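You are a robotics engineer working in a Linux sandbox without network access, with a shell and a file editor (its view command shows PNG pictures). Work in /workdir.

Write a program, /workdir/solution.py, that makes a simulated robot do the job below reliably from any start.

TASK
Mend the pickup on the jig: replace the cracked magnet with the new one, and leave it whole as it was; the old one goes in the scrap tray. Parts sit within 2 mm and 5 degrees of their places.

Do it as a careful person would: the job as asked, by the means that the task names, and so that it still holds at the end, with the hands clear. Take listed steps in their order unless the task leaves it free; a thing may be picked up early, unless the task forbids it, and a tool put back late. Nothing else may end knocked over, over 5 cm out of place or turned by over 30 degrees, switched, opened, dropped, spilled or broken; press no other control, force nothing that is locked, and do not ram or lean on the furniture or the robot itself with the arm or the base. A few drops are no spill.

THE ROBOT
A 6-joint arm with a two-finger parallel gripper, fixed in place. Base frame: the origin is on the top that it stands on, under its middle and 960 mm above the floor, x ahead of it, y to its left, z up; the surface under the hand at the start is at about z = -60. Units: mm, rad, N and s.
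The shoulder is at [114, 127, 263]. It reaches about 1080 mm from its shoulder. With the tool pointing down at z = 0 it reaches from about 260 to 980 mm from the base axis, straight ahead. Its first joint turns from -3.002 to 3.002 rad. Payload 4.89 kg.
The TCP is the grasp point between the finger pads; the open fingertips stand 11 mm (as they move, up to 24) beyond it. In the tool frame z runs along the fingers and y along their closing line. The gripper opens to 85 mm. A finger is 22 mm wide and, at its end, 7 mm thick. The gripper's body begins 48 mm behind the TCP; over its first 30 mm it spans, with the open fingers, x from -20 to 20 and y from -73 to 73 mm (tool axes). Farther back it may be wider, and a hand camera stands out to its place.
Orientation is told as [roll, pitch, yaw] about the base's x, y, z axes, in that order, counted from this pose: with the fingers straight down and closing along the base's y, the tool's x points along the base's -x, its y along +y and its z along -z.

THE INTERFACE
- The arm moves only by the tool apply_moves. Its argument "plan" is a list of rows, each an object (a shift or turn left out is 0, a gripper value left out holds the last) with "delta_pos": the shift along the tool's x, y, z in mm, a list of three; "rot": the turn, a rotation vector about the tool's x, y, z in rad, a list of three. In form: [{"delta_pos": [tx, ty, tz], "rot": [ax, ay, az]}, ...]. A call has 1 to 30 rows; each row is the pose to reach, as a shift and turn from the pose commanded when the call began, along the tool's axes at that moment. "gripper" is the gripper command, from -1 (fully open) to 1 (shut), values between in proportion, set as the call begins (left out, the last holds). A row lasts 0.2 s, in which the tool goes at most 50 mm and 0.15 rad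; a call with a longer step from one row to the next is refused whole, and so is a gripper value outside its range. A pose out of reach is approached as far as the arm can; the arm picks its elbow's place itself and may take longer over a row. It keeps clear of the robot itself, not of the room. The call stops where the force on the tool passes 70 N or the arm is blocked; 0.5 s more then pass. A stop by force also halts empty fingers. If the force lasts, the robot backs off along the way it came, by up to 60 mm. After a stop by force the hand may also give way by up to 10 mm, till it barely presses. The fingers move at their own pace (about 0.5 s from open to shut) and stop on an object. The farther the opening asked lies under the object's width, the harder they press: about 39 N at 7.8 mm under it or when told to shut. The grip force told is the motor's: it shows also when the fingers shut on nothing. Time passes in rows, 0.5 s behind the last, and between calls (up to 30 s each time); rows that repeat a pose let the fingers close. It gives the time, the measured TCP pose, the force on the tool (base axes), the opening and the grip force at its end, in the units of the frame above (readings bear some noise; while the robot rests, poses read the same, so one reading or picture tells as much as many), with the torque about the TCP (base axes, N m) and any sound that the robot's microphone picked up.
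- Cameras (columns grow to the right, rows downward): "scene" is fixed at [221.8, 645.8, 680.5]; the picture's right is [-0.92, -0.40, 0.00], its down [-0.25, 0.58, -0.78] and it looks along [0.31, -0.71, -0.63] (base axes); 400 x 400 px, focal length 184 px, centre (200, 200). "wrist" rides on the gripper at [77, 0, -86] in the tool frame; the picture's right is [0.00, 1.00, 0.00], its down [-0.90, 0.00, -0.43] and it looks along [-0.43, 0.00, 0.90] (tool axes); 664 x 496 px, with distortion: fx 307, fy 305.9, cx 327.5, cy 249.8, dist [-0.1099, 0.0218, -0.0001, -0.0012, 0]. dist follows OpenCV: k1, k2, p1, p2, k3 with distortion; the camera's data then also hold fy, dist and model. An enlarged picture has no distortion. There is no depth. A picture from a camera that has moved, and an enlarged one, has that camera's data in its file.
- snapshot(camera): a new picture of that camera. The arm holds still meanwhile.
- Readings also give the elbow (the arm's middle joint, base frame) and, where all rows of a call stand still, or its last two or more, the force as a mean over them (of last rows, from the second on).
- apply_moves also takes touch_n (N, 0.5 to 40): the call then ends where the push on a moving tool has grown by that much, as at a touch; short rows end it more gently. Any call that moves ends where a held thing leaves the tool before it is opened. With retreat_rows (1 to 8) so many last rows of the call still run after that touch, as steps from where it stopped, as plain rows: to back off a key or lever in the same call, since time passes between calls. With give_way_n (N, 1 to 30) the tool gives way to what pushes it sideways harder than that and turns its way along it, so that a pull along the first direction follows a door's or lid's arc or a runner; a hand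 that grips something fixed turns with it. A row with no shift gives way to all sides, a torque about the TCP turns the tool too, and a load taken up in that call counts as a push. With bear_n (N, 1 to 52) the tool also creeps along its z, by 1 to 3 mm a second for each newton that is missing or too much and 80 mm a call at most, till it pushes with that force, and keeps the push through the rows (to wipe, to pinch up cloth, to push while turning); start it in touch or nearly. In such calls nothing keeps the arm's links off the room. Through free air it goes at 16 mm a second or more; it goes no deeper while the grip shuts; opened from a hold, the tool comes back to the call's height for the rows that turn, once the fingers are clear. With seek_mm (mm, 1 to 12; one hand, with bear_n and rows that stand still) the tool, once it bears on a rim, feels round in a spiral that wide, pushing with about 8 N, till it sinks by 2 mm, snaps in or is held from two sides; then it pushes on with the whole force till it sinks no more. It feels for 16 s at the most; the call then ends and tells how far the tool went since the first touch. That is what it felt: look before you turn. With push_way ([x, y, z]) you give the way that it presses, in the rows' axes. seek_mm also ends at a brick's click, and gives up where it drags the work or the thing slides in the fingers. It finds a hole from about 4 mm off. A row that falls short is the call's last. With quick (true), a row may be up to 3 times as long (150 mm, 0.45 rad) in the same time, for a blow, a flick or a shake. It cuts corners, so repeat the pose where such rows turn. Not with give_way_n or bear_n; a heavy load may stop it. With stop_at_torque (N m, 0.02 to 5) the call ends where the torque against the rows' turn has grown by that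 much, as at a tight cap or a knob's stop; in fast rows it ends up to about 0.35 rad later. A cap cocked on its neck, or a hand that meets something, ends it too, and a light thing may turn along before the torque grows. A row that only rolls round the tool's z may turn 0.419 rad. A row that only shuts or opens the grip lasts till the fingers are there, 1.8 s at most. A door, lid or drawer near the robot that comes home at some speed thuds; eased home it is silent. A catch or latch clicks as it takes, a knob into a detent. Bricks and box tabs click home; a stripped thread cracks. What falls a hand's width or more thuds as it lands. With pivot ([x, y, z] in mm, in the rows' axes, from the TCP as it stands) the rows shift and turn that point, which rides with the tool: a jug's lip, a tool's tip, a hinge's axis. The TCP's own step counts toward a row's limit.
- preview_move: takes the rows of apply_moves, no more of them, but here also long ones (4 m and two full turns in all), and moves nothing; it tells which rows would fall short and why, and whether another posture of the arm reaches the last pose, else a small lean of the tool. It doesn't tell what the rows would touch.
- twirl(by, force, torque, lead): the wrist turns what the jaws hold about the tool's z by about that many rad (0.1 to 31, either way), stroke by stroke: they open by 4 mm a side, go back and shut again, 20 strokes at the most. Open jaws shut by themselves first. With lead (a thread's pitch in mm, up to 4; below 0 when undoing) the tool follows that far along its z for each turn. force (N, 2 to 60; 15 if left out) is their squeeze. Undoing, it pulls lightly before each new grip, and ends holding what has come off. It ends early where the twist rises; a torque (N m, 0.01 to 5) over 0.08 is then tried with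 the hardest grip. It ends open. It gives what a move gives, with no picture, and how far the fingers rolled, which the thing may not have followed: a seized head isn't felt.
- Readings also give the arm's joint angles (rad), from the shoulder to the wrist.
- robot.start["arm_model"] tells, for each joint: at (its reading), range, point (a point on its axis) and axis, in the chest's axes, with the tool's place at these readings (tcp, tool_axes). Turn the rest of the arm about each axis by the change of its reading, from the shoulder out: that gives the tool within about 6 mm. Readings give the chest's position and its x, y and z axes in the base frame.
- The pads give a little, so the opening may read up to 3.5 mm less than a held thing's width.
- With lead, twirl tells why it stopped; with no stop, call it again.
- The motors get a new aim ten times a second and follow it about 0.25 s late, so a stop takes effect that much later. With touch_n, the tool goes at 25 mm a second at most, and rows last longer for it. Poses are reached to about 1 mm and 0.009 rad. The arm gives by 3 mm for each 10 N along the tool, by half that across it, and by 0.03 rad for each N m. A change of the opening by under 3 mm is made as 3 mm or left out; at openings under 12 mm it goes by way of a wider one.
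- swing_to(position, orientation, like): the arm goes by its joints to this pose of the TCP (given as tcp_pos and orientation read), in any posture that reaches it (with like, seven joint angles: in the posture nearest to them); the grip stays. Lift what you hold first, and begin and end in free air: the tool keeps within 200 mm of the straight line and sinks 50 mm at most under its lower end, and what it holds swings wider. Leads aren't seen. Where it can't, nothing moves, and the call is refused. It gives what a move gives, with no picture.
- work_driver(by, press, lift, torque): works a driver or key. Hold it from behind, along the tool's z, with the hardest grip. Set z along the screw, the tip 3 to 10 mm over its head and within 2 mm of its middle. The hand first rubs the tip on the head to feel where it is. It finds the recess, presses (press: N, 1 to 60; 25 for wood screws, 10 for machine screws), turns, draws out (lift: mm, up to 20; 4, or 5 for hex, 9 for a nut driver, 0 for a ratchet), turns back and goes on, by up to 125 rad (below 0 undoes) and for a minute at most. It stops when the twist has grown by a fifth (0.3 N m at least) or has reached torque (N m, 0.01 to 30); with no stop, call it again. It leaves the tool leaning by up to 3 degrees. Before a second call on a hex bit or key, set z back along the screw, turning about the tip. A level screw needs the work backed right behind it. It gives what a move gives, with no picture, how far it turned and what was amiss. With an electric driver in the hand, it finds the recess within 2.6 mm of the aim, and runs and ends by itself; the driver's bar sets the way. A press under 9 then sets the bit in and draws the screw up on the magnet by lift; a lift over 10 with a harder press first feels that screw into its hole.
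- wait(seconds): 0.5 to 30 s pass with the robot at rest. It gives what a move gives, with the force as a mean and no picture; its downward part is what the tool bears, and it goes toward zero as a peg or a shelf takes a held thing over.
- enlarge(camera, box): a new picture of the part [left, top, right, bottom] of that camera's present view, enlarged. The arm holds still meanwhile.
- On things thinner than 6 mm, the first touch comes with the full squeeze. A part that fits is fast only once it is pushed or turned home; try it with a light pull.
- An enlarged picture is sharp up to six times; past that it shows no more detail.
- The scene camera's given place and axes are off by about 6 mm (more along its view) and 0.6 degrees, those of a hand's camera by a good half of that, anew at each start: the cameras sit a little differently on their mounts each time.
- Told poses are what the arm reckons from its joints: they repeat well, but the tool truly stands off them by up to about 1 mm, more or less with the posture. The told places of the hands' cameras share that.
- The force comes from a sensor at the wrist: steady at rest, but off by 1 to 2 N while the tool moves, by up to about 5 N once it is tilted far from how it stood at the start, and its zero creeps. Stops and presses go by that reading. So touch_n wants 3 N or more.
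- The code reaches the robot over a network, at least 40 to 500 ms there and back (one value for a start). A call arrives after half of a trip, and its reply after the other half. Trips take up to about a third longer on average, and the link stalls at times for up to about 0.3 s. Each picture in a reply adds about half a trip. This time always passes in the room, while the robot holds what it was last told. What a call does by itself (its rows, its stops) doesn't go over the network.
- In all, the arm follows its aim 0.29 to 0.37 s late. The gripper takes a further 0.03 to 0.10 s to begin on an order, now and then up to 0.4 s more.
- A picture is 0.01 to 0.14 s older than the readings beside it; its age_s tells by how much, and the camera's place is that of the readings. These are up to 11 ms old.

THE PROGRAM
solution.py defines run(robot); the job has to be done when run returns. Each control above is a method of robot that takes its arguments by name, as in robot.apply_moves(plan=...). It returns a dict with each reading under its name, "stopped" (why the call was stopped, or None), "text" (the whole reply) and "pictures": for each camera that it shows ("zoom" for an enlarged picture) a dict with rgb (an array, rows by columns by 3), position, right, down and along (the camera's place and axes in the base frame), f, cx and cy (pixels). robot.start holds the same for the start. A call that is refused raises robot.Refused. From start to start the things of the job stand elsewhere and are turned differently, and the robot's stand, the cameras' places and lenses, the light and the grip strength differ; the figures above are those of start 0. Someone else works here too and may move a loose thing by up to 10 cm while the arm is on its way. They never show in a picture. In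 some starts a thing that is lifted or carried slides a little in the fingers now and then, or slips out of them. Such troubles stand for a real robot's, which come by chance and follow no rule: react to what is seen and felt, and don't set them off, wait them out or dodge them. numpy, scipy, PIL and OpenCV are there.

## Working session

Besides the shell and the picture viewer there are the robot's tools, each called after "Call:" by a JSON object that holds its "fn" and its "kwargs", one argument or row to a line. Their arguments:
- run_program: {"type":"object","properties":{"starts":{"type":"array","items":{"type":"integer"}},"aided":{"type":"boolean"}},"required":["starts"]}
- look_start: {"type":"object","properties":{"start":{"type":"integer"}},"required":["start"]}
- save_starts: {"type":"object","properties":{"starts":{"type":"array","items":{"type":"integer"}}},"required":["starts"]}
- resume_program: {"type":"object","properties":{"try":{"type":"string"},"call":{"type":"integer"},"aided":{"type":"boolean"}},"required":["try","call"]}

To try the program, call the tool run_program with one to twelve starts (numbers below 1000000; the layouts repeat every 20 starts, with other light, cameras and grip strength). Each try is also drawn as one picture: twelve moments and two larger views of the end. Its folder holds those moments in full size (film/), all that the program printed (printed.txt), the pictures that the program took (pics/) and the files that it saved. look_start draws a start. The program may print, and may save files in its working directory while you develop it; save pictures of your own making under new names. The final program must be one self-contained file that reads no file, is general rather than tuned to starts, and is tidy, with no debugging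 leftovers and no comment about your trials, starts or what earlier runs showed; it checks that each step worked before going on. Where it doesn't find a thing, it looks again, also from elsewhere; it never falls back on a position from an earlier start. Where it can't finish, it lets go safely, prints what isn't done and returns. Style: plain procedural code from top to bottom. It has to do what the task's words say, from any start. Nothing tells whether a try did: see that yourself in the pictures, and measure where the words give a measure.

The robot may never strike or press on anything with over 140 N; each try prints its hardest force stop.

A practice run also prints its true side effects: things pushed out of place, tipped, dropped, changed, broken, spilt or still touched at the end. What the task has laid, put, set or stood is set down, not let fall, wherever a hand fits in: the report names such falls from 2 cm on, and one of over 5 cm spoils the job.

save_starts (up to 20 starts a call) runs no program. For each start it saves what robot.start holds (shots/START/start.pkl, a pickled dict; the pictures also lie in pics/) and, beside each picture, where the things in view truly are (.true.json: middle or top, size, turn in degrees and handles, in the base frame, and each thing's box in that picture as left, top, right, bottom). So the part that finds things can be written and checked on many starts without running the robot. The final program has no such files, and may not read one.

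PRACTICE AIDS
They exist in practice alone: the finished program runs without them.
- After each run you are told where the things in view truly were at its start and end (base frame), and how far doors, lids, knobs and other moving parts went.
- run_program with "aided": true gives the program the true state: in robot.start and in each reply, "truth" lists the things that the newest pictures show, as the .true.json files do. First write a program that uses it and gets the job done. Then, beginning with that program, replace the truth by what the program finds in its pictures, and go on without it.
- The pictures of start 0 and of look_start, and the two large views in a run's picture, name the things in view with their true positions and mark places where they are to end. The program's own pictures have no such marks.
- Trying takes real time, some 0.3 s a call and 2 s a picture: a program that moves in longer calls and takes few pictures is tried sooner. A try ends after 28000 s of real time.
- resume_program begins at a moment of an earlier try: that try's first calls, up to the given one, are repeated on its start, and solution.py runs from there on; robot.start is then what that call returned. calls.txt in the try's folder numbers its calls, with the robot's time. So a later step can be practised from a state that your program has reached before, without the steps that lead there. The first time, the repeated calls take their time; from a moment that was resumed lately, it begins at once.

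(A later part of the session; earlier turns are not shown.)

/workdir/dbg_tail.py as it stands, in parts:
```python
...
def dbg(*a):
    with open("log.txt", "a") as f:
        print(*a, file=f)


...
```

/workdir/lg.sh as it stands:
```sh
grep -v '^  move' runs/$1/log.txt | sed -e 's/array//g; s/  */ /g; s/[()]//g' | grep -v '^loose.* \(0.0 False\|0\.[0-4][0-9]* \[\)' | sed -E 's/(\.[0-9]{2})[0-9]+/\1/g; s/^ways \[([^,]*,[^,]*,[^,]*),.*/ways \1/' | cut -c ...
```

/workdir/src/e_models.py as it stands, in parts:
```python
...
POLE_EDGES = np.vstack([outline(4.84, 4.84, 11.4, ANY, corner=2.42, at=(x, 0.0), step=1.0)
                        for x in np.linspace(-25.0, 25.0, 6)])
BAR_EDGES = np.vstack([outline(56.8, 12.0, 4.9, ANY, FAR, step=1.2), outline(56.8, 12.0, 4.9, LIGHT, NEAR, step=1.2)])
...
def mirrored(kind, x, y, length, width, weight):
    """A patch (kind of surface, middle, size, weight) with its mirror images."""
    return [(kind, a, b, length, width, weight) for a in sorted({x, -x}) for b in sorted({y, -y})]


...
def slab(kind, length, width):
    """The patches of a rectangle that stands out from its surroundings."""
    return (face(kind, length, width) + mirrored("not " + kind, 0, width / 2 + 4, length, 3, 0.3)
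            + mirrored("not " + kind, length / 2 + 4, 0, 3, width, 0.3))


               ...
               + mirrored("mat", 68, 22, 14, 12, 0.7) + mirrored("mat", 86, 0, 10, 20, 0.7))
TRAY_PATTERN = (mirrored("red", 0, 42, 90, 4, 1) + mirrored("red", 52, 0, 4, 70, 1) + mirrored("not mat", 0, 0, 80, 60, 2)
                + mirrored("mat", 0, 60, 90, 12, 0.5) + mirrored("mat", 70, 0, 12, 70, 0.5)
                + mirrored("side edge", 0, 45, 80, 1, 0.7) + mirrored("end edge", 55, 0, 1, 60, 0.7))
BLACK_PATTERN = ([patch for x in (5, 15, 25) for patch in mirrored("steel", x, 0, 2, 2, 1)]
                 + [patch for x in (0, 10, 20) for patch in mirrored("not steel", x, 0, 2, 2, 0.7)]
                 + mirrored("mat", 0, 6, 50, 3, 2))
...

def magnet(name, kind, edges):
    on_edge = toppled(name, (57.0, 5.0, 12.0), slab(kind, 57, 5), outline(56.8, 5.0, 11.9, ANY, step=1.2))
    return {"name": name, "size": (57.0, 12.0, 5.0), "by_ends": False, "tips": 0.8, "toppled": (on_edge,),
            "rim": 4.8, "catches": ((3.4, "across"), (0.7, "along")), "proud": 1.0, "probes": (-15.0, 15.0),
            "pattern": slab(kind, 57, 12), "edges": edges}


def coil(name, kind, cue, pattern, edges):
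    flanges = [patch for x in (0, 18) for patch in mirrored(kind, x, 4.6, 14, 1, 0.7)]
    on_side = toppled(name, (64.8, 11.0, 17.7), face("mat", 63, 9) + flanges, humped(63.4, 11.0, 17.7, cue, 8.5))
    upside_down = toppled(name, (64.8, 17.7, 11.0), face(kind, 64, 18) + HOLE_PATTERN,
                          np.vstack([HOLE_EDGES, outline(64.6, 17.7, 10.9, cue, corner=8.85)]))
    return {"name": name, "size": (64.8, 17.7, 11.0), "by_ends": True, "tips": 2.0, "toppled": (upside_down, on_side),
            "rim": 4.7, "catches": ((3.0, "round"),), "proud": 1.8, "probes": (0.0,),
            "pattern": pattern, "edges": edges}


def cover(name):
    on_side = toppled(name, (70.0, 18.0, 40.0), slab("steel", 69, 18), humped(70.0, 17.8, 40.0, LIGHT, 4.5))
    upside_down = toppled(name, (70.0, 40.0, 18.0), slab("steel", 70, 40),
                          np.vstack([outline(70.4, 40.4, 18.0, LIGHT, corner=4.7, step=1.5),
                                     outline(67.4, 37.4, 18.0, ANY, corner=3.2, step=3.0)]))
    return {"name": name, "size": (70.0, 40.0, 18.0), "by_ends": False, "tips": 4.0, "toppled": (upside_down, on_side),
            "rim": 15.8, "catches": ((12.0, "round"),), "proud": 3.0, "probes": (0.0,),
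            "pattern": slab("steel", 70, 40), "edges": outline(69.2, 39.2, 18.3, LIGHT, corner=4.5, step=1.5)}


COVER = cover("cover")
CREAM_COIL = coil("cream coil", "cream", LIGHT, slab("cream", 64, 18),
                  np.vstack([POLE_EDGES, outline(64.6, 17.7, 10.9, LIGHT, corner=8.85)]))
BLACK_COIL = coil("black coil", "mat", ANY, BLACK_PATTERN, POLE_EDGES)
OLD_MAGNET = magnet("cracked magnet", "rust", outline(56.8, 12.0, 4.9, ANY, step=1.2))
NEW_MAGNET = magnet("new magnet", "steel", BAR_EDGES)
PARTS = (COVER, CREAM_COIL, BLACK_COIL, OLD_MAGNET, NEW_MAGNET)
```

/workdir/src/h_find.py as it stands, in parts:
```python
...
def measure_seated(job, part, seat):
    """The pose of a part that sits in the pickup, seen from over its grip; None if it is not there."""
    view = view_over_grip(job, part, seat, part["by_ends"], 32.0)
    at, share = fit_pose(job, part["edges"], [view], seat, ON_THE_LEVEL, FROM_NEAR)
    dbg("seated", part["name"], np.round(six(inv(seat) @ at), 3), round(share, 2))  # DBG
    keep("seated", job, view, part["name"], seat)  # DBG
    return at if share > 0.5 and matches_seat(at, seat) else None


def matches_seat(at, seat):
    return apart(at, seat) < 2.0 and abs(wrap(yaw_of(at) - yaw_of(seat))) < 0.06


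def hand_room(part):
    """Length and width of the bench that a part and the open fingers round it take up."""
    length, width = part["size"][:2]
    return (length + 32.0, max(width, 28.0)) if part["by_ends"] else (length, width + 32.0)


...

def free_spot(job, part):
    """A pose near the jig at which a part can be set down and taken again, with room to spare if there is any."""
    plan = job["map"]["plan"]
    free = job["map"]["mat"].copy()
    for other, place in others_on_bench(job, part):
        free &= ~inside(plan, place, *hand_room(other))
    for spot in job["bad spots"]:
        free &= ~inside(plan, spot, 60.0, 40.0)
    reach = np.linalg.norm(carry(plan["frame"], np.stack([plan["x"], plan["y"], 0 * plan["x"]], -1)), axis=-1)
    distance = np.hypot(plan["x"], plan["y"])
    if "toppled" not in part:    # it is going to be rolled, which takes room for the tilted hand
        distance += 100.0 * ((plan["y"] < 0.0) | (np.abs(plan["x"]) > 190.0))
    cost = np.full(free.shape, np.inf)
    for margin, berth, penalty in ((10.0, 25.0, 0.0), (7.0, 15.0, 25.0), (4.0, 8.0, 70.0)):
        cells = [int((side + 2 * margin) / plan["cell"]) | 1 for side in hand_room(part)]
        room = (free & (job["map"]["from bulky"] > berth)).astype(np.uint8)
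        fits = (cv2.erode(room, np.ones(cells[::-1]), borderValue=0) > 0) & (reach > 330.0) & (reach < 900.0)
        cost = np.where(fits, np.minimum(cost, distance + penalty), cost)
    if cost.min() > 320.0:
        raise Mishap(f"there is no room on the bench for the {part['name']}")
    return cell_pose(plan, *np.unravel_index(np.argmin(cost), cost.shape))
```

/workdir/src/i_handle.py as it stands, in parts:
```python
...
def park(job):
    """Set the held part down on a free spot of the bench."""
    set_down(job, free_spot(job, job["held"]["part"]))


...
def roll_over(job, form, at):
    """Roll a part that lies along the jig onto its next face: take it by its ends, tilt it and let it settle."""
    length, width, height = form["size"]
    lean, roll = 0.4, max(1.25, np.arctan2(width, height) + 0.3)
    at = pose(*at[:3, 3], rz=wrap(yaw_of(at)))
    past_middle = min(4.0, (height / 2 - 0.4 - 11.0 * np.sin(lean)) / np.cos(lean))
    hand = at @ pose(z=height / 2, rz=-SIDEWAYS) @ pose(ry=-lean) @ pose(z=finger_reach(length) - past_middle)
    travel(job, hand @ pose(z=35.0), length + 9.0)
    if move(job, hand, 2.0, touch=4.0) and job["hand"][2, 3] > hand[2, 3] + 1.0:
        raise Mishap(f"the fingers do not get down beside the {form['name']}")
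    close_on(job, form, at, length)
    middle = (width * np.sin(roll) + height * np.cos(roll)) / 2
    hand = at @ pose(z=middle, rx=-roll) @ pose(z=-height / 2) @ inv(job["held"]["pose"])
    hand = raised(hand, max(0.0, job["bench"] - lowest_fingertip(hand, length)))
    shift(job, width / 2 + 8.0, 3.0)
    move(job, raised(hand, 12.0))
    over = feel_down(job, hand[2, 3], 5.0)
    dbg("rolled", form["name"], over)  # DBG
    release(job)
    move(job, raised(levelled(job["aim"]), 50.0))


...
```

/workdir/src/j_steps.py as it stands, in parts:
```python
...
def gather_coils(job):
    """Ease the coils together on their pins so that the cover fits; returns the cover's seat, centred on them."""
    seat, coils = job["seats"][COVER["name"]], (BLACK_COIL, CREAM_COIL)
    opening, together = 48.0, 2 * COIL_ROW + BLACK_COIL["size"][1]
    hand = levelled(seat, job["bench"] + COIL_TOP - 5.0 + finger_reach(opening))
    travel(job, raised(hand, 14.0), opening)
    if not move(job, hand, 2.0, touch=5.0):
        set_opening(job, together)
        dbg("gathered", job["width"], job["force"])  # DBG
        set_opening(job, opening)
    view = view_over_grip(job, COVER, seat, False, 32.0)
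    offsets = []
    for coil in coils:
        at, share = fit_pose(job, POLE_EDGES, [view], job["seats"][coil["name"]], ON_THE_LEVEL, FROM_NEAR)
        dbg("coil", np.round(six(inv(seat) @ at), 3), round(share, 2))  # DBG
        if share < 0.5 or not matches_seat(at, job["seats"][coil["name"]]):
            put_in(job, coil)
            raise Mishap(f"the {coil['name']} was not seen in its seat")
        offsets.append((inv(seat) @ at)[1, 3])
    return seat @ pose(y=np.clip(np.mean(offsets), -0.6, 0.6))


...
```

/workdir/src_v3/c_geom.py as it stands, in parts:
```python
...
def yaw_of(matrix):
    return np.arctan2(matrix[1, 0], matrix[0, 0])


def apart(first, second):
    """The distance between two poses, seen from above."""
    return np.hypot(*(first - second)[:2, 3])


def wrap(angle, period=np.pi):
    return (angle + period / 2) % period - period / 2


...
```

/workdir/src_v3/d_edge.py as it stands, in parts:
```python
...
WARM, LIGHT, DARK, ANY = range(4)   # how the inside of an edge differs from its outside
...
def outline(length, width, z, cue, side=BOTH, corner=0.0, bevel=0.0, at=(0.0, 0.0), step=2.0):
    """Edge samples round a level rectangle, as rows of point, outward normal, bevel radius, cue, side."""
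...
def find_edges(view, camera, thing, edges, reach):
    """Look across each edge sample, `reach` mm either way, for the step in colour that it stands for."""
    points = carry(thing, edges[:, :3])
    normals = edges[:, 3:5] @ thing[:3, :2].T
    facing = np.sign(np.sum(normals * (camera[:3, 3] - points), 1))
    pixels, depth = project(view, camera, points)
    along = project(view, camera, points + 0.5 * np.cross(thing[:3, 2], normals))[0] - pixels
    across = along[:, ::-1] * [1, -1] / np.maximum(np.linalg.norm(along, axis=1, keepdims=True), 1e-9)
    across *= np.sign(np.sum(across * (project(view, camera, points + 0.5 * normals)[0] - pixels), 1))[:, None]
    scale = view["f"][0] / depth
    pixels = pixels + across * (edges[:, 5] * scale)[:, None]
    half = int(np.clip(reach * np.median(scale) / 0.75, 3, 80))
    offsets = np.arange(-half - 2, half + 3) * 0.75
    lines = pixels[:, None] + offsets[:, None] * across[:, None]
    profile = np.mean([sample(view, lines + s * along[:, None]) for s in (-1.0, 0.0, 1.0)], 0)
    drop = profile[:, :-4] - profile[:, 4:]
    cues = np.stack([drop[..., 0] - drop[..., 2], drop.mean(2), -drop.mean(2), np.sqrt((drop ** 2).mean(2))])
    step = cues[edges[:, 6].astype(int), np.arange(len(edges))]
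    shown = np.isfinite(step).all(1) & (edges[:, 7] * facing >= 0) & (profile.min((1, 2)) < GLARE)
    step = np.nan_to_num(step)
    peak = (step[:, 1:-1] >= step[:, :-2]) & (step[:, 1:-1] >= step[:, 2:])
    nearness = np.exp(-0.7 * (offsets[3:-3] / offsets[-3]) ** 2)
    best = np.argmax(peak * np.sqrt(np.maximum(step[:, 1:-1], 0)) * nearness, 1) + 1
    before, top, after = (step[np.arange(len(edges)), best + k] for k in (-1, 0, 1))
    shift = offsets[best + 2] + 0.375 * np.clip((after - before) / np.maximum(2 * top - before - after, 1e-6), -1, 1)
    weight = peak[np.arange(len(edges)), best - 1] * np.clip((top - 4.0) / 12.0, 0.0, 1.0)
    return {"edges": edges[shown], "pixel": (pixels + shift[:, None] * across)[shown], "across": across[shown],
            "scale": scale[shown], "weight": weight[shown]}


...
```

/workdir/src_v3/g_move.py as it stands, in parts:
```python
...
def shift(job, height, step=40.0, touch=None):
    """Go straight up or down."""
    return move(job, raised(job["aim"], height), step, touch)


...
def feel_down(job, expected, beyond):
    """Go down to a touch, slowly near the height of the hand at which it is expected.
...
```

```bash
cd /workdir && bash lg.sh 026_start10 | head -22; python3 - <<'P'
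import glob,re,numpy as np
num=lambda s:np.array(re.findall(r'-?\d+\.?\d*(?:e-?\d+)?',s),float)
D={}
for f in sorted(glob.glob('runs/02[456]_*/log.txt')):
    step=''
    for l in open(f):
        if l.startswith('====='): step=l[6:].strip()
        elif l.startswith(('seated','coil','spacers','top ','gathered','pushed')):
            key=(step,re.split(r'[\[\d-]',l)[0].strip()); v=num(l)
            if l.startswith('coil'): key=key+(v[1]>0,)
            if len(v)==7: 
                if v[6]<0.5: continue
                v=v[[0,1,5,6]]
            if l.startswith('gathered'): v=v[:1]
            D.setdefault(key,[]).append(v)
np.set_printoptions(suppress=True,precision=2,linewidth=200)
for k,v in D.items():
    v=np.array(v)
    if len(v)>8: print(k,len(v),'mean',v.mean(0),'sd',v.std(0),'min',v.min(0),'max',v.max(0))
P
```

```text
===== find the pickup
jig 0.94 [605.2 203.78 -58.54 -0. -0. -0.00] 0.98
calib [ 0.27 -6.94 0.22 -0.00 0.00 0.00] [605.43 210.25 -60. 0. 0. -0.00] [0.76 0.44 0.83 0.99 0.72]
===== find the new magnet and the tray
seek new magnet [0.91, [571.7, 299. , 0.8], 0.85, [659.2, 95.3, -0. ], 0.85, [696.7, 66.5, -0. ]]
loose new magnet 57.0, 12.0, 5.0 0.97 [570.14 297.91 -60.32 0.03 -0.06 0.78]
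 True 0.78 [570.09, 297.60, -60.27, -0.03, -0.02, 0.78 ], [-0.2, -0.7, 0.1, -0.3]
tray 0.99 [439.43 226.26 -33. 0. 0. -0.45]
===== take the cover off
seated cover [-0.30 -0.61 -0. 0. -0. 0.00] 0.91
set down cover [560.08 135.47 -60. 0. 0. -0. ] 4.09
===== take the cream coil off
seated cream coil [-0.54 0.22 -0. 0. -0. -0.01 ] 0.95
set down cream coil [650.69 265.04 -60. 0. 0. -0. ] -1.44e-06
===== take the black coil off
seated black coil [-0.72 0.65 -0. -0. -0. -0.00] 1.0
set down black coil [742.91 204.61 -60. 0. 0. -0. ] -0.10
===== measure the magnet's seat
spacers [-0.04 -0.51 0. 0. -0. 0. ] 1.0
===== put the cracked magnet in the scrap tray
tray 0.99 [435.43 226.26 -33. 0. 0. -0.52]
floor 0.27
('take the cover off', 'seated cover') 36 mean [-0.28  0.05 -0.    0.85] sd [0.36 0.24 0.   0.05] min [-0.85 -0.61 -0.01  0.76] max [0.52 0.46 0.01 0.92]
('take the cream coil off', 'seated cream coil') 34 mean [ 0.05 -0.02 -0.    0.97] sd [0.27 0.26 0.   0.03] min [-0.54 -0.49 -0.02  0.81] max [0.53 0.51 0.01 0.99]
('take the black coil off', 'seated black coil') 36 mean [ 0.01  0.09 -0.    1.  ] sd [0.29 0.29 0.   0.  ] min [-0.72 -0.37 -0.01  1.  ] max [0.6  0.67 0.   1.  ]
("measure the magnet's seat", 'spacers') 33 mean [-0.09  0.08 -0.    1.  ] sd [0.25 0.24 0.   0.  ] min [-0.46 -0.52 -0.    1.  ] max [0.59 0.55 0.   1.  ]
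('put the new magnet in', 'pushed') 32 mean [0.31] sd [0.76] min [-0.56] max [2.02]
('put the new magnet in', 'seated new magnet') 33 mean [ 0.5  -0.09  0.    0.83] sd [0.25 0.33 0.01 0.06] min [-0.17 -0.74 -0.01  0.71] max [1.09 0.49 0.02 0.93]
('put the new magnet in', 'top new magnet') 33 mean [-0.12 -0.12] sd [0.16 0.13] min [-0.4 -0.4] max [0.2 0.2]
('put the black coil back', 'pushed') 33 mean [0.08] sd [0.31] min [-0.5] max [0.94]
('put the black coil back', 'seated black coil') 33 mean [ 0.19 -0.05  0.    1.  ] sd [0.33 0.32 0.   0.  ] min [-0.67 -0.64 -0.01  1.  ] max [0.78 0.5  0.01 1.  ]
('put the black coil back', 'top black coil') 33 mean [0.05] sd [0.14] min [-0.3] max [0.4]
('put the cream coil back', 'pushed') 33 mean [0.08] sd [0.26] min [-0.85] max [0.55]
('put the cream coil back', 'seated cream coil') 33 mean [ 0.17 -0.19 -0.    0.97] sd [0.24 0.22 0.   0.03] min [-0.3  -0.62 -0.01  0.83] max [0.65 0.24 0.01 0.99]
('put the cream coil back', 'top cream coil') 33 mean [0.05] sd [0.15] min [-0.3] max [0.4]
('click the cover on', 'gathered') 43 mean [36.41] sd [0.31] min [35.9] max [37.2]
('click the cover on', 'coil', np.True_) 43 mean [ 0.6   9.21 -0.    1.  ] sd [0.27 0.31 0.   0.  ] min [-0.1   8.29 -0.01  1.  ] max [1.39 9.86 0.01 1.  ]
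('click the cover on', 'coil', np.False_) 39 mean [ 0.54 -9.14 -0.    1.  ] sd [0.27 0.32 0.01 0.  ] min [ -0.07 -10.13  -0.01   0.99] max [ 1.2  -8.51  0.01  1.  ]
('click the cover on', 'pushed') 32 mean [0.98] sd [0.27] min [0.35] max [1.48]
('click the cover on', 'seated cover') 33 mean [0.77 0.14 0.   0.82] sd [0.17 0.2  0.   0.06] min [ 0.44 -0.31 -0.    0.65] max [1.08 0.51 0.01 0.92]
('click the cover on', 'top cover') 66 mean [0.58] sd [0.6] min [-0.4] max [1.4]
```

```bash
cd /workdir && python3 - <<'P'
def sub(f, a, b):
    s=open(f).read()
    assert s.count(a)==1, (f, a, s.count(a))
    open(f,'w').write(s.replace(a,b))
sub('src/h_find.py','''    return at if share > 0.5 and matches_seat(at, seat) else None


def matches_seat(at, seat):
    return apart(at, seat) < 2.0 and abs(wrap(yaw_of(at) - yaw_of(seat))) < 0.06
''','''    return at if share > 0.5 and apart(at, seat) < 2.0 and abs(wrap(yaw_of(at) - yaw_of(seat))) < 0.06 else None
''')
sub('src/j_steps.py','''not matches_seat(at, job["seats"][coil["name"]]):''','''apart(at, job["seats"][coil["name"]]) > 3.2:''')
P
./build.sh; bash lg.sh 026_start18 | sed -n '/scrap tray$/,/put the new/p' | head -50; echo; bash lg.sh 026_start7 | sed -n '/in the scrap tray$/,/put the new/p' | head -70
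```

```text
===== put the cracked magnet in the scrap tray
tray 0.99 [516.64 112.08 -33.2 0. 0. -0.38]
floor 0.57
DROP cracked magnet [-17.47 -12.21 43.28 -0. 0.01 -0.05]
!!!!! the cracked magnet was let fall for the test
===== put the cracked magnet in the scrap tray
tray 0.99 [516.64 112.08 -33.2 0. 0. -0.38]
tray 0.99 [516.64 112.08 -33.2 0. 0. -0.38]
loose cracked magnet 57.0, 12.0, 5.0 1.0 [640.91 165.57 -60.15 0.06 -0.04 0.09]
 True 0.87 [641.09, 165.14, -60.18, -0.05, 0.00, 0.07], [ 0.4, -0.2, 0.2, -0.4]
ways 0.06, True, 0.0
awkward True 0.0 4.66
set down cracked magnet [622.1 130.1 -60.2 0. 0. -0. ] 21.90
!!!!! the cracked magnet does not come to rest where it should
set down cracked magnet [479.67 265.17 -60.2 0. 0. -0. ] -0.09
===== put the cracked magnet in the scrap tray
tray 0.99 [516.64 112.08 -33.2 0. 0. -0.38]
tray 0.99 [516.64 112.08 -33.2 0. 0. -0.38]
loose cracked magnet 57.0, 12.0, 5.0 0.97 [479.57 265.94 -56.04 -0. -0.18 0. ]
 True 0.79 [479.36, 265.86, -59.69 , -0.05, 0.00, 0.00], [0.8, 0.2, 0.8, 0.2]
ways 0.0, False, 0.0
floor 0.37
set down cracked magnet [516.64 112.08 -56.2 0. 0. -0.38] 0.27
tray 0.99 [516.64 112.08 -33.2 0. 0. -0.38]
loose cracked magnet 57.0, 12.0, 5.0 0.99 [516.46 111.35 -53.97 -0.06 0. -0.38]
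 True 0.93 [516.20, 111.29, -55.91, -0.05, 0.02 , -0.38], [4.9, 4.2, 4.4, 3.7]
===== put the new magnet in

===== put the cracked magnet in the scrap tray
tray 0.99 [387.36 177.29 -33.1 0. 0. -0.03]
floor 0.37
DROP cracked magnet [-27.38 -13.01 42.78 -0. 0.01 0. ]
!!!!! the cracked magnet was let fall for the test
===== put the cracked magnet in the scrap tray
tray 0.99 [387.36 177.29 -33.1 0. 0. -0.03]
tray 0.99 [387.36 177.29 -33.1 0. 0. -0.03]
loose cracked magnet 57.0, 12.0, 5.0 1.0 [521.25 218.25 -59.47 -0.08 -0.07 0.06]
 True 1.0 [521.08, 218.32, -59.94, -0.04, -0.00, 0.05], [ 0.4, -0.1, 0.4, -0.1]
ways 0.25, True, 0.0
awkward True 0.0 0.0
awkward False -18.0 0.0
awkward False 18.0 0.0
awkward False -12.0 0.0
awkward False 0.0 0.0
awkward False 12.0 0.0
awkward False -6.0 0.0
awkward False 6.0 0.0
awkward True 7.0 0.0
awkward True -7.0 0.0
loose cover 70.0, 40.0, 18.0 1.0 [508.89 184.08 -59.71 -0.01 -0.02 0. ]
 True 1.0 [508.32, 184.26, -60.45, -0.01 , -0.00, 0.00], [-0.3, -0.7, 0. , -0.4]
awkward True 0.0 10.58
set down cover [352.91 297.07 -60.1 0. 0. -0. ] -0.10
!!!!! the fingers find no room beside the cracked magnet
===== put the cracked magnet in the scrap tray
tray 0.99 [387.36 177.29 -33.1 0. 0. -0.03]
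tray 0.99 [387.36 177.29 -33.1 0. 0. -0.03]
loose cracked magnet 57.0, 12.0, 5.0 1.0 [521.3 218.7 -60.62 0.07 -0. 0.06]
 True 0.93 [521.09, 218.07 , -60.25, -0.03, -0.00, 0.05], [ 0. , -0.4, 0.1, -0.3]
ways 0.07, True, 7.0
awkward True 7.0 5.0
set down cracked magnet [512.75 179.35 -60.1 0. 0. -0. ] 0.09
loose cracked magnet 57.0, 12.0, 5.0 1.0 [513.04 179.72 -60.66 0.09 0.01 0. ]
 True 0.83 [512.92, 179.2 , -60.25, -0.05, 0.00, 0.00], [ 0.3, -0.4, 0.1, -0.6]
ways 0.0, False, 0.0
floor 0.27
set down cracked magnet [387.36 177.29 -56.1 0. 0. -0.03] 0.47
tray 0.99 [387.36 177.29 -33.1 0. 0. -0.03]
loose cracked magnet 57.0, 12.0, 5.0 0.87 [388.91 177.15 -49.47 -0.01 -0.05 -0.03]
 True 0.78 [388.03, 176.75, -56.01, -0.02 , 0.01, -0.04], [4.5, 4.3, 3.9, 3.6]
===== put the new magnet in
```

```bash
cd /workdir && bash lg.sh 026_start18 | grep 'set down\|rolled\|====\|DROP' | head -20; grep -n -B6 -A3 'set down cracked magnet \[622' runs/026_start18/log.txt | sed -e 's/  */ /g' | cut -c1-220; ls runs/026_start18/*map.pkl
```

```text
===== find the pickup
===== find the new magnet and the tray
===== take the cover off
DROP cover [-48.9 13.21 43.4 0. 0. -0. ]
===== take the cover off
set down cover [664.68 282.58 -60.2 0. 0. -0. ] 0.04
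===== take the cream coil off
DROP cream coil [-14.95 1.22 43. -0. 0. 0.01]
===== take the cream coil off
set down cream coil [567.17 265.13 -60.2 0. 0. -0. ] 0.35
rolled cream coil 0.38
===== take the black coil off
set down black coil [514.64 220.16 -60.2 0. 0. -0. ] 0.09
===== measure the magnet's seat
===== put the cracked magnet in the scrap tray
DROP cracked magnet [-17.47 -12.21 43.28 -0. 0.01 -0.05]
===== put the cracked magnet in the scrap tray
set down cracked magnet [622.1 130.1 -60.2 0. 0. -0. ] 21.90
set down cracked magnet [479.67 265.17 -60.2 0. 0. -0. ] -0.09
===== put the cracked magnet in the scrap tray
256- move [641.196 165.121 3.135 -0.002 0. -1.491] -> [640.9, 164.9, 3.3] [0.0, -0.005, -1.49] [0.6, -0.8, -0.8] 56.8 None 570.0 []
257- move [622.037 129.975 2.9 0. -0.005 -1.571] -> [621.7, 129.9, 2.7] [0.002, -0.003, -1.571] [0.3, 0.2, -1.2] 56.8 None 572.3 []
258- move [622.037 129.975 2.9 0. -0.005 -1.571] -> [621.6, 130.0, 2.7] [0.002, -0.003, -1.569] [0.3, 0.2, -1.4] 56.8 None 574.0 []
259- move [621.906 129.982 -35.1 0.001 -0.004 -1.57 ] -> [622.1, 130.0, -17.9] [0.002, -0.003, -1.569] [1.5, -1.2, 0.7] 56.8 stopped in row 8: the force on the tool changed by as much a 576.1 []
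260- move [621.906 129.982 -15.9 0.001 -0.004 -1.57 ] -> [621.6, 130.0, -16.5] [0.002, -0.003, -1.569] [0.6, -0.5, -0.9] 56.8 None 577.2 []
261- move [621.906 129.982 -47.1 0.001 -0.004 -1.57 ] -> [622.0, 129.7, -18.2] [-0.001, -0.004, -1.569] [0.2, -0.2, 0.2] 56.8 stopped in row 6: the force on the tool changed by as much a 579.0 []
262:set down cracked magnet [622.1 130.1 -60.2 0. 0. -0. ] 21.90000000000001
263-!!!!! the cracked magnet does not come to rest where it should
264- move [621.906 129.982 -9.2 0.001 -0.004 -1.57 ] -> [621.5, 129.9, -9.7] [-0.001, -0.004, -1.569] [0.8, -1.1, -0.6] 56.8 None 580.9 []
265- move [621.906 129.982 3.4 0.001 -0.004 -1.57 ] -> [621.6, 130.1, 3.0] [-0.001, -0.004, -1.569] [0.5, -0.7, -0.9] 56.8 None 582.8 []
runs/026_start18/k001_map.pkl
runs/026_start18/k007_map.pkl
runs/026_start18/k009_map.pkl
runs/026_start18/k027_map.pkl
runs/026_start18/k029_map.pkl
runs/026_start18/k043_map.pkl
runs/026_start18/k045_map.pkl
runs/026_start18/k047_map.pkl
runs/026_start18/k053_map.pkl
runs/026_start18/k062_map.pkl
runs/026_start18/k069_map.pkl
runs/026_start18/k077_map.pkl
runs/026_start18/k093_map.pkl
runs/026_start18/k100_map.pkl
runs/026_start18/k129_map.pkl
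```

```bash
cd /workdir && python3 - <<'P'
def sub(f, a, b):
    s=open(f).read()
    assert s.count(a)==1, (f, a, s.count(a))
    open(f,'w').write(s.replace(a,b))
F='src/h_find.py'
sub(F,'''def hand_room(part):
''','''def hand_room(part, by_ends):
''')
sub(F,'''if part["by_ends"] else (length, width + 32.0)''','''if by_ends else (length, width + 32.0)''')
sub(F,'''def free_spot(job, part):
    """A pose near the jig at which a part can be set down and taken again, with room to spare if there is any."""
    plan = job["map"]["plan"]
''','''def free_spot(job):
    """A pose near the jig at which the held part can be set down and taken again, with room to spare if possible."""
    plan, part = job["map"]["plan"], job["held"]["part"]
    held_by_ends = job["width"] > np.mean(part["size"][:2])
    needed = np.maximum(hand_room(part, held_by_ends), hand_room(part, part["by_ends"]))
''')
sub(F,'''*hand_room(other))''','''*hand_room(other, other["by_ends"]))''')
sub(F,'''for side in hand_room(part)]''','''for side in needed]''')
sub('src/i_handle.py','''free_spot(job, job["held"]["part"]))''','''free_spot(job))''')
sub('src/e_models.py','''TRAY_PATTERN = (mirrored("red", 0, 42, 90, 4, 1) + mirrored("red", 52, 0, 4, 70, 1) + mirrored("not mat", 0, 0, 80, 60, 2)
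                + mirrored("mat", 0, 60, 90, 12, 0.5) + mirrored("mat", 70, 0, 12, 70, 0.5)
                + mirrored("side edge", 0, 45, 80, 1, 0.7) + mirrored("end edge", 55, 0, 1, 60, 0.7))
''','''TRAY_PATTERN = (mirrored("red", 0, 42, 90, 4, 1) + mirrored("red", 52, 0, 4, 70, 1)
                + mirrored("side edge", 0, 45, 80, 1, 0.7) + mirrored("end edge", 55, 0, 1, 60, 0.7)
                + mirrored("mat", 0, 60, 90, 12, 0.5) + mirrored("mat", 70, 0, 12, 70, 0.5)
                + mirrored("not mat", 0, 0, 80, 60, 2))
''')
P
./build.sh final; awk 'length>120' solution.py; grep -n 'dbg\|keep(\|DBG\|truth' solution.py; wc solution.py; python3 - <<'P'
import ast,re,builtins
s=open('/workdir/solution.py').read(); t=ast.parse(s)
names=[n.name for n in t.body if isinstance(n,(ast.FunctionDef,ast.ClassDef))]
for n in t.body:
    if isinstance(n,ast.Assign):
        names+=[x.id for tg in n.targets for x in ast.walk(tg) if isinstance(x,ast.Name)]
loads=[x.id for x in ast.walk(t) if isinstance(x,ast.Name) and isinstance(x.ctx,ast.Load)]
print('unused',[n for n in names if n not in loads])
for f in t.body:
    if isinstance(f,ast.FunctionDef):
        st={x.id for x in ast.walk(f) if isinstance(x,ast.Name) and isinstance(x.ctx,ast.Store)}|{a.arg for x in ast.walk(f) if isinstance(x,ast.arguments) for a in x.args}|{x.name for x in ast.walk(f) if isinstance(x,(ast.FunctionDef,ast.ExceptHandler)) and x is not f}
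        ld={x.id for x in ast.walk(f) if isinstance(x,ast.Name) and isinstance(x.ctx,ast.Load)}
        u=[x for x in st-ld if x and x!='_']; und=[x for x in ld-st if x not in names and x not in dir(builtins) and x not in('np','cv2','Rotation')]
        sh=[x for x in st if x in names]
        if u or und or sh: print(f.name,'unused',u,'undefined',und,'shadows',sh)
P
```

```text
 1304  8235 63553 solution.py
unused ['run']
find_edges unused [] undefined [] shadows ['shift']
roll_over unused ['over'] undefined [] shadows []
take_coil_off unused [] undefined [] shadows ['coil']
gather_coils unused [] undefined [] shadows ['coil']
```

```bash
cd /workdir && python3 - <<'P'
import re
def sub(f, a, b):
    s=open(f).read()
    assert s.count(a)==1, (f, a, s.count(a))
    open(f,'w').write(s.replace(a,b))
F='src/d_edge.py'
sub(F,'''    shift = offsets[best + 2] + 0.375 * np.clip((after - before) / np.maximum(2 * top - before - after, 1e-6), -1, 1)''','''    offset = offsets[best + 2] + 0.375 * np.clip((after - before) / np.maximum(2 * top - before - after, 1e-6), -1, 1)''')
sub(F,'''(pixels + shift[:, None] * across)''','''(pixels + offset[:, None] * across)''')
sub('src/i_handle.py','''    over = feel_down(job, hand[2, 3], 5.0)
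    dbg("rolled", form["name"], over)  # DBG
''','''    feel_down(job, hand[2, 3], 5.0)
    dbg("rolled", form["name"], job["hand"][2, 3] - hand[2, 3])  # DBG
''')
F='src/e_models.py'
sub(F,'def magnet(','def magnet_model(');sub(F,'def coil(','def coil_model(');sub(F,'def cover(','def cover_model(')
sub(F,'''COVER = cover("cover")
CREAM_COIL = coil("cream coil", "cream", LIGHT, slab("cream", 64, 18),
                  np.vstack([POLE_EDGES, outline(64.6, 17.7, 10.9, LIGHT, corner=8.85)]))
BLACK_COIL = coil("black coil", "mat", ANY, BLACK_PATTERN, POLE_EDGES)
OLD_MAGNET = magnet("cracked magnet", "rust", outline(56.8, 12.0, 4.9, ANY, step=1.2))
NEW_MAGNET = magnet("new magnet", "steel", BAR_EDGES)
''','''COVER = cover_model("cover")
CREAM_COIL = coil_model("cream coil", "cream", LIGHT, slab("cream", 64, 18),
                        np.vstack([POLE_EDGES, outline(64.6, 17.7, 10.9, LIGHT, corner=8.85)]))
BLACK_COIL = coil_model("black coil", "mat", ANY, BLACK_PATTERN, POLE_EDGES)
OLD_MAGNET = magnet_model("cracked magnet", "rust", outline(56.8, 12.0, 4.9, ANY, step=1.2))
NEW_MAGNET = magnet_model("new magnet", "steel", BAR_EDGES)
''')
P
./build.sh; rm -rf src_v4; cp -r src src_v4; rm -rf runs/00* runs/01[0-2]*; df -h /workdir | tail -1
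```

```text
/dev/vda        252G   15G   68G  18% /
```

Call:
{"fn": "run_program", "kwargs": {
  "starts": [1200,1201,1202,1203,1204,1205,1206,1207,1208,1209,1210,1211]
}}

```text
start 1200: the program ran to its end; ended at 663 s after 296 calls; force stops 0; side effects: none; picture: runs/027_start1200/film.png
truly, at the start (base frame, mm): new magnet middle [453.0, 242.0, -57.0], turned -118.0 degrees; pickup cover middle [555.0, 160.0, -30.0], turned 180.0 degrees; hum scrap top [334.0, 122.0, -56.0], turned -159.0 degrees; scrap tray middle [334.0, 122.0, -46.0], turned -159.0 degrees
truly, at the end (base frame, mm): pickup cover middle [555.0, 160.0, -30.0], turned 180.0 degrees; cracked magnet middle [332.0, 124.0, -53.0], turned -158.0 degrees; hum scrap top [334.0, 122.0, -56.0], turned -159.0 degrees; pickup chart middle [655.0, 32.0, -32.0], turned 180.0 degrees; magnet rest middle [705.0, 200.0, -53.0], turned 180.0 degrees; scrap tray middle [334.0, 122.0, -46.0], turned -159.0 degrees; sponge middle [540.0, -100.0, -44.0]; rewound cream pickup middle [701.0, -113.0, -51.0], turned 174.0 degrees; maple offcut middle [360.0, -120.0, -50.0], turned 180.0 degrees
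truly, parts that move: tone knob turns from 0 (shut) to 280 (open) degrees: 140 at the start, 140 to 140 on the way, 140 at the end; volume knob turns from 0 (shut) to 280 (open) degrees: 140 at the start, 140 to 140 on the way, 140 at the end
Done: the new magnet is in the closed pickup and the cracked one is in the scrap tray.

start 1201: the program ran to its end; ended at 741 s after 372 calls; force stops 0; side effects: none; picture: runs/027_start1201/film.png
truly, at the start (base frame, mm): new magnet middle [698.0, 256.0, -57.0], turned 139.0 degrees; pickup cover middle [605.0, 160.0, -30.0], turned 180.0 degrees; hum scrap top [371.0, 97.0, -56.0], turned 174.0 degrees; open tin of wax middle [530.0, -240.0, -52.0], turned 180.0 degrees; sponge middle [590.0, -100.0, -44.0]; maple offcut middle [410.0, -120.0, -50.0], turned 180.0 degrees; masking tape middle [410.0, -340.0, -47.0], turned 180.0 degrees; rewound cream pickup middle [751.0, -113.0, -51.0], turned 174.0 degrees; pickup chart middle [705.0, 32.0, -32.0], turned 180.0 degrees; solder reel middle [860.0, -191.0, -45.0], turned 180.0 degrees; scrap tray middle [371.0, 97.0, -46.0], turned 174.0 degrees
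truly, at the end (base frame, mm): pickup cover middle [605.0, 160.0, -30.0], turned -180.0 degrees; cracked magnet middle [371.0, 95.0, -53.0], turned 174.0 degrees; hum scrap top [371.0, 97.0, -56.0], turned 174.0 degrees; pickup chart middle [705.0, 32.0, -32.0], turned 180.0 degrees; magnet rest middle [755.0, 200.0, -53.0], turned 180.0 degrees; scrap tray middle [371.0, 97.0, -46.0], turned 174.0 degrees; sponge middle [590.0, -100.0, -44.0]; rewound cream pickup middle [751.0, -113.0, -51.0], turned 174.0 degrees; maple offcut middle [410.0, -120.0, -50.0], turned 180.0 degrees
truly, parts that move: tone knob turns from 0 (shut) to 280 (open) degrees: 140 at the start, 140 to 140 on the way, 140 at the end; volume knob turns from 0 (shut) to 280 (open) degrees: 140 at the start, 140 to 140 on the way, 140 at the end
Done: the new magnet is in the closed pickup and the cracked one is in the scrap tray.

start 1202: the program ran to its end; ended at 685 s after 326 calls; force stops 0; side effects: none; picture: runs/027_start1202/film.png
truly, at the start (base frame, mm): new magnet middle [887.0, 174.0, -55.0], turned -61.0 degrees; pickup cover middle [755.0, 160.0, -30.0], turned 180.0 degrees; hum scrap top [575.0, 55.0, -56.0], turned -142.0 degrees
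truly, at the end (base frame, mm): pickup cover middle [755.0, 160.0, -30.0], turned -180.0 degrees; cracked magnet middle [576.0, 56.0, -53.0], turned -142.0 degrees; hum scrap top [575.0, 55.0, -56.0], turned -142.0 degrees; magnet rest middle [887.0, 137.0, -53.0], turned 178.0 degrees; pickup chart middle [855.0, 31.0, -32.0], turned 180.0 degrees; scrap tray middle [575.0, 55.0, -46.0], turned -142.0 degrees; sponge middle [740.0, -100.0, -44.0]; rewound cream pickup middle [901.0, -113.0, -51.0], turned 174.0 degrees; maple offcut middle [560.0, -120.0, -50.0], turned 180.0 degrees
truly, parts that move: tone knob turns from 0 (shut) to 280 (open) degrees: 140 at the start, 140 to 140 on the way, 140 at the end; volume knob turns from 0 (shut) to 280 (open) degrees: 140 at the start, 140 to 140 on the way, 140 at the end
Done: the new magnet is in the closed pickup and the cracked one is in the scrap tray.

start 1203: the program ran to its end; ended at 608 s after 326 calls; force stops 0; side effects: none; picture: runs/027_start1203/film.png
truly, at the start (base frame, mm): new magnet middle [619.0, 92.0, -50.0], turned 32.0 degrees; pickup cover middle [555.0, 110.0, -30.0], turned 180.0 degrees; hum scrap top [390.0, 99.0, -56.0], turned -166.0 degrees; scrap tray middle [390.0, 99.0, -46.0], turned -166.0 degrees
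truly, at the end (base frame, mm): pickup cover middle [555.0, 110.0, -30.0], turned -180.0 degrees; cracked magnet middle [390.0, 98.0, -53.0], turned -166.0 degrees; hum scrap top [390.0, 99.0, -56.0], turned -166.0 degrees; pickup chart middle [655.0, -18.0, -32.0], turned 180.0 degrees; magnet rest middle [705.0, 150.0, -53.0], turned 180.0 degrees; scrap tray middle [390.0, 99.0, -46.0], turned -166.0 degrees; sponge middle [540.0, -150.0, -44.0]; rewound cream pickup middle [701.0, -163.0, -51.0], turned 174.0 degrees; maple offcut middle [360.0, -170.0, -50.0], turned 180.0 degrees
truly, parts that move: tone knob turns from 0 (shut) to 280 (open) degrees: 140 at the start, 140 to 140 on the way, 140 at the end; volume knob turns from 0 (shut) to 280 (open) degrees: 140 at the start, 140 to 140 on the way, 140 at the end
Done: the new magnet is in the closed pickup and the cracked one is in the scrap tray.

start 1204: the program ran to its end; ended at 666 s after 339 calls; force stops 0; side effects: none; picture: runs/027_start1204/film.png
truly, at the start (base frame, mm): new magnet middle [811.0, 188.0, -55.0], turned 108.0 degrees; pickup cover middle [655.0, 160.0, -30.0], turned 180.0 degrees; hum scrap top [418.0, 134.0, -56.0], turned 162.0 degrees; maple offcut middle [460.0, -120.0, -50.0], turned 180.0 degrees; open tin of wax middle [580.0, -240.0, -52.0], turned 180.0 degrees; sponge middle [640.0, -100.0, -44.0]; masking tape middle [460.0, -340.0, -47.0], turned 180.0 degrees; rewound cream pickup middle [801.0, -113.0, -51.0], turned 174.0 degrees
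truly, at the end (base frame, mm): pickup cover middle [655.0, 160.0, -30.0], turned -180.0 degrees; cracked magnet middle [417.0, 132.0, -53.0], turned 162.0 degrees; hum scrap top [418.0, 134.0, -56.0], turned 162.0 degrees; pickup chart middle [755.0, 32.0, -32.0], turned 180.0 degrees; magnet rest middle [830.0, 153.0, -53.0], turned -150.0 degrees; scrap tray middle [418.0, 134.0, -46.0], turned 162.0 degrees; sponge middle [640.0, -100.0, -44.0]; rewound cream pickup middle [801.0, -113.0, -51.0], turned 174.0 degrees; maple offcut middle [460.0, -120.0, -50.0], turned 180.0 degrees
truly, parts that move: tone knob turns from 0 (shut) to 280 (open) degrees: 140 at the start, 140 to 140 on the way, 140 at the end; volume knob turns from 0 (shut) to 280 (open) degrees: 140 at the start, 140 to 140 on the way, 140 at the end
Done: the new magnet is in the closed pickup and the cracked one is in the scrap tray.

start 1205: the program ran to its end; ended at 572 s after 298 calls; force stops 0; side effects: none; picture: runs/027_start1205/film.png
truly, at the start (base frame, mm): new magnet middle [568.0, 247.0, -57.0], turned -121.0 degrees; pickup cover middle [655.0, 160.0, -30.0], turned 180.0 degrees; hum scrap top [486.0, 134.0, -56.0], turned 159.0 degrees; scrap tray middle [486.0, 134.0, -46.0], turned 159.0 degrees
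truly, at the end (base frame, mm): pickup cover middle [655.0, 160.0, -30.0], turned 180.0 degrees; cracked magnet middle [485.0, 134.0, -53.0], turned 158.0 degrees; hum scrap top [486.0, 134.0, -56.0], turned 159.0 degrees; pickup chart middle [755.0, 31.0, -32.0], turned 180.0 degrees; magnet rest middle [805.0, 200.0, -53.0], turned 180.0 degrees; scrap tray middle [486.0, 134.0, -46.0], turned 159.0 degrees; sponge middle [640.0, -100.0, -44.0]; rewound cream pickup middle [801.0, -113.0, -51.0], turned 174.0 degrees; maple offcut middle [460.0, -120.0, -50.0], turned 180.0 degrees
truly, parts that move: tone knob turns from 0 (shut) to 280 (open) degrees: 140 at the start, 140 to 140 on the way, 140 at the end; volume knob turns from 0 (shut) to 280 (open) degrees: 140 at the start, 140 to 140 on the way, 140 at the end
Done: the new magnet is in the closed pickup and the cracked one is in the scrap tray.

start 1206: the program ran to its end; ended at 773 s after 345 calls; force stops 0; side effects: none; picture: runs/027_start1206/film.png
truly, at the start (base frame, mm): new magnet middle [638.0, 297.0, -57.0], turned -150.0 degrees; pickup cover middle [605.0, 210.0, -30.0], turned 180.0 degrees; hum scrap top [445.0, 173.0, -56.0], turned -154.0 degrees; scrap tray middle [445.0, 173.0, -46.0], turned -154.0 degrees
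truly, at the end (base frame, mm): pickup cover middle [605.0, 210.0, -30.0], turned -180.0 degrees; cracked magnet middle [445.0, 174.0, -53.0], turned -154.0 degrees; hum scrap top [445.0, 173.0, -56.0], turned -154.0 degrees; pickup chart middle [705.0, 82.0, -32.0], turned 180.0 degrees; magnet rest middle [755.0, 250.0, -53.0], turned 180.0 degrees; scrap tray middle [445.0, 173.0, -46.0], turned -154.0 degrees; sponge middle [590.0, -50.0, -44.0]; rewound cream pickup middle [751.0, -63.0, -51.0], turned 174.0 degrees; maple offcut middle [410.0, -70.0, -50.0], turned 180.0 degrees
truly, parts that move: tone knob turns from 0 (shut) to 280 (open) degrees: 140 at the start, 140 to 140 on the way, 140 at the end; volume knob turns from 0 (shut) to 280 (open) degrees: 140 at the start, 140 to 140 on the way, 140 at the end
Done: the new magnet is in the closed pickup and the cracked one is in the scrap tray.

start 1207: the program ran to its end; ended at 687 s after 326 calls; force stops 0; side effects: none; picture: runs/027_start1207/film.png
truly, at the start (base frame, mm): new magnet middle [664.0, 297.0, -53.0], turned 142.0 degrees; pickup cover middle [555.0, 260.0, -30.0], turned 180.0 degrees; hum scrap top [387.0, 178.0, -56.0], turned 176.0 degrees; scrap tray middle [387.0, 178.0, -46.0], turned 176.0 degrees; magnet rest middle [694.0, 318.0, -53.0], turned -164.0 degrees; pickup chart middle [655.0, 132.0, -32.0], turned 180.0 degrees; sponge middle [540.0, 0.0, -44.0]; maple offcut middle [360.0, -20.0, -50.0], turned 180.0 degrees
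truly, at the end (base frame, mm): pickup cover middle [555.0, 260.0, -30.0], turned -180.0 degrees; cracked magnet middle [385.0, 178.0, -53.0], turned 178.0 degrees; hum scrap top [387.0, 178.0, -56.0], turned 176.0 degrees; pickup chart middle [655.0, 132.0, -32.0], turned 180.0 degrees; magnet rest middle [694.0, 318.0, -53.0], turned -164.0 degrees; scrap tray middle [387.0, 178.0, -46.0], turned 176.0 degrees; sponge middle [540.0, 0.0, -44.0]; rewound cream pickup middle [701.0, -13.0, -51.0], turned 174.0 degrees; maple offcut middle [360.0, -20.0, -50.0], turned 180.0 degrees
truly, parts that move: tone knob turns from 0 (shut) to 280 (open) degrees: 140 at the start, 140 to 140 on the way, 140 at the end; volume knob turns from 0 (shut) to 280 (open) degrees: 140 at the start, 140 to 140 on the way, 140 at the end
Done: the new magnet is in the closed pickup and the cracked one is in the scrap tray.

start 1208: the program ran to its end; ended at 688 s after 356 calls; force stops 0; side effects: none; picture: runs/027_start1208/film.png
truly, at the start (base frame, mm): new magnet middle [813.0, 276.0, -57.0], turned -88.0 degrees; pickup cover middle [755.0, 210.0, -30.0], turned 180.0 degrees; hum scrap top [523.0, 132.0, -56.0], turned -160.0 degrees; maple offcut middle [560.0, -70.0, -50.0], turned 180.0 degrees; masking tape middle [560.0, -290.0, -47.0], turned 180.0 degrees; open tin of wax middle [680.0, -190.0, -52.0], turned 180.0 degrees; sponge middle [740.0, -50.0, -44.0]; scrap tray middle [523.0, 132.0, -46.0], turned -160.0 degrees
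truly, at the end (base frame, mm): pickup cover middle [755.0, 210.0, -30.0], turned -180.0 degrees; cracked magnet middle [523.0, 133.0, -53.0], turned -162.0 degrees; hum scrap top [523.0, 132.0, -56.0], turned -160.0 degrees; pickup chart middle [855.0, 82.0, -32.0], turned 180.0 degrees; magnet rest middle [905.0, 250.0, -53.0], turned 180.0 degrees; scrap tray middle [523.0, 132.0, -46.0], turned -160.0 degrees; sponge middle [740.0, -50.0, -44.0]; rewound cream pickup middle [901.0, -63.0, -51.0], turned 174.0 degrees; maple offcut middle [560.0, -70.0, -50.0], turned 180.0 degrees
truly, parts that move: tone knob turns from 0 (shut) to 280 (open) degrees: 140 at the start, 140 to 140 on the way, 140 at the end; volume knob turns from 0 (shut) to 280 (open) degrees: 140 at the start, 140 to 140 on the way, 140 at the end
Trying to put the black coil back: the black coil has slid in the fingers.
Done: the new magnet is in the closed pickup and the cracked one is in the scrap tray.

start 1209: the program ran to its end; ended at 746 s after 351 calls; force stops 0; side effects: none; picture: runs/027_start1209/film.png
truly, at the start (base frame, mm): new magnet middle [603.0, 254.0, -57.0], turned -40.0 degrees; pickup cover middle [655.0, 160.0, -30.0], turned 180.0 degrees; hum scrap top [415.0, 44.0, -56.0], turned 165.0 degrees; open tin of wax middle [580.0, -240.0, -52.0], turned 180.0 degrees; sponge middle [640.0, -100.0, -44.0]; maple offcut middle [460.0, -120.0, -50.0], turned 180.0 degrees; masking tape middle [460.0, -340.0, -47.0], turned 180.0 degrees; rewound cream pickup middle [801.0, -113.0, -51.0], turned 174.0 degrees; scrap tray middle [415.0, 44.0, -46.0], turned 165.0 degrees; pickup chart middle [755.0, 32.0, -32.0], turned 180.0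 degrees
truly, at the end (base frame, mm): pickup cover middle [655.0, 160.0, -30.0], turned -180.0 degrees; cracked magnet middle [415.0, 44.0, -53.0], turned 166.0 degrees; hum scrap top [415.0, 44.0, -56.0], turned 165.0 degrees; pickup chart middle [755.0, 32.0, -32.0], turned 180.0 degrees; magnet rest middle [805.0, 200.0, -53.0], turned 180.0 degrees; sponge middle [640.0, -100.0, -44.0]; scrap tray middle [415.0, 44.0, -46.0], turned 165.0 degrees; rewound cream pickup middle [801.0, -113.0, -51.0], turned 174.0 degrees; maple offcut middle [460.0, -120.0, -50.0], turned 180.0 degrees
truly, parts that move: tone knob turns from 0 (shut) to 280 (open) degrees: 140 at the start, 140 to 140 on the way, 140 at the end; volume knob turns from 0 (shut) to 280 (open) degrees: 140 at the start, 140 to 140 on the way, 140 at the end
Done: the new magnet is in the closed pickup and the cracked one is in the scrap tray.

start 1210: the program ran to its end; ended at 609 s after 294 calls; force stops 0; side effects: none; picture: runs/027_start1210/film.png
truly, at the start (base frame, mm): new magnet middle [570.0, 297.0, -57.0], turned 45.0 degrees; pickup cover middle [605.0, 210.0, -30.0], turned 180.0 degrees; hum scrap top [434.0, 226.0, -56.0], turned 152.0 degrees; scrap tray middle [434.0, 226.0, -46.0], turned 152.0 degrees
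truly, at the end (base frame, mm): pickup cover middle [605.0, 210.0, -30.0], turned -180.0 degrees; cracked magnet middle [435.0, 228.0, -53.0], turned 154.0 degrees; hum scrap top [434.0, 226.0, -56.0], turned 152.0 degrees; pickup chart middle [705.0, 82.0, -32.0], turned 180.0 degrees; magnet rest middle [755.0, 250.0, -53.0], turned 180.0 degrees; scrap tray middle [434.0, 226.0, -46.0], turned 152.0 degrees; sponge middle [590.0, -50.0, -44.0]; rewound cream pickup middle [751.0, -63.0, -51.0], turned 174.0 degrees; maple offcut middle [410.0, -70.0, -50.0], turned 180.0 degrees
truly, parts that move: tone knob turns from 0 (shut) to 280 (open) degrees: 140 at the start, 140 to 140 on the way, 140 at the end; volume knob turns from 0 (shut) to 280 (open) degrees: 140 at the start, 140 to 140 on the way, 140 at the end
Done: the new magnet is in the closed pickup and the cracked one is in the scrap tray.

start 1211: the program ran to its end; ended at 671 s after 319 calls; force stops 0; side effects: none; picture: runs/027_start1211/film.png
truly, at the start (base frame, mm): new magnet middle [757.0, 314.0, -57.0], turned 52.0 degrees; pickup cover middle [755.0, 210.0, -30.0], turned 180.0 degrees; hum scrap top [531.0, 166.0, -56.0], turned -148.0 degrees; scrap tray middle [531.0, 166.0, -46.0], turned -148.0 degrees; top tool cabinet drawer middle [30.0, 159.0, -88.0], slid to 0.0 (shut 0.0, open 375.0)
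truly, at the end (base frame, mm): pickup cover middle [755.0, 210.0, -30.0], turned 180.0 degrees; cracked magnet middle [532.0, 165.0, -53.0], turned -150.0 degrees; hum scrap top [531.0, 166.0, -56.0], turned -148.0 degrees; pickup chart middle [855.0, 81.0, -32.0], turned 180.0 degrees; magnet rest middle [905.0, 250.0, -53.0], turned 180.0 degrees; scrap tray middle [531.0, 166.0, -46.0], turned -148.0 degrees; sponge middle [740.0, -50.0, -44.0]; rewound cream pickup middle [901.0, -63.0, -51.0], turned 174.0 degrees; maple offcut middle [560.0, -70.0, -50.0], turned 180.0 degrees
truly, parts that move: top tool cabinet drawer slides from 0 (shut) to 375 (open) mm: 0 at the start, 0 to 0 on the way, 0 at the end; tone knob turns from 0 (shut) to 280 (open) degrees: 140 at the start, 140 to 140 on the way, 140 at the end; volume knob turns from 0 (shut) to 280 (open) degrees: 140 at the start, 140 to 140 on the way, 140 at the end
Done: the new magnet is in the closed pickup and the cracked one is in the scrap tray.
```

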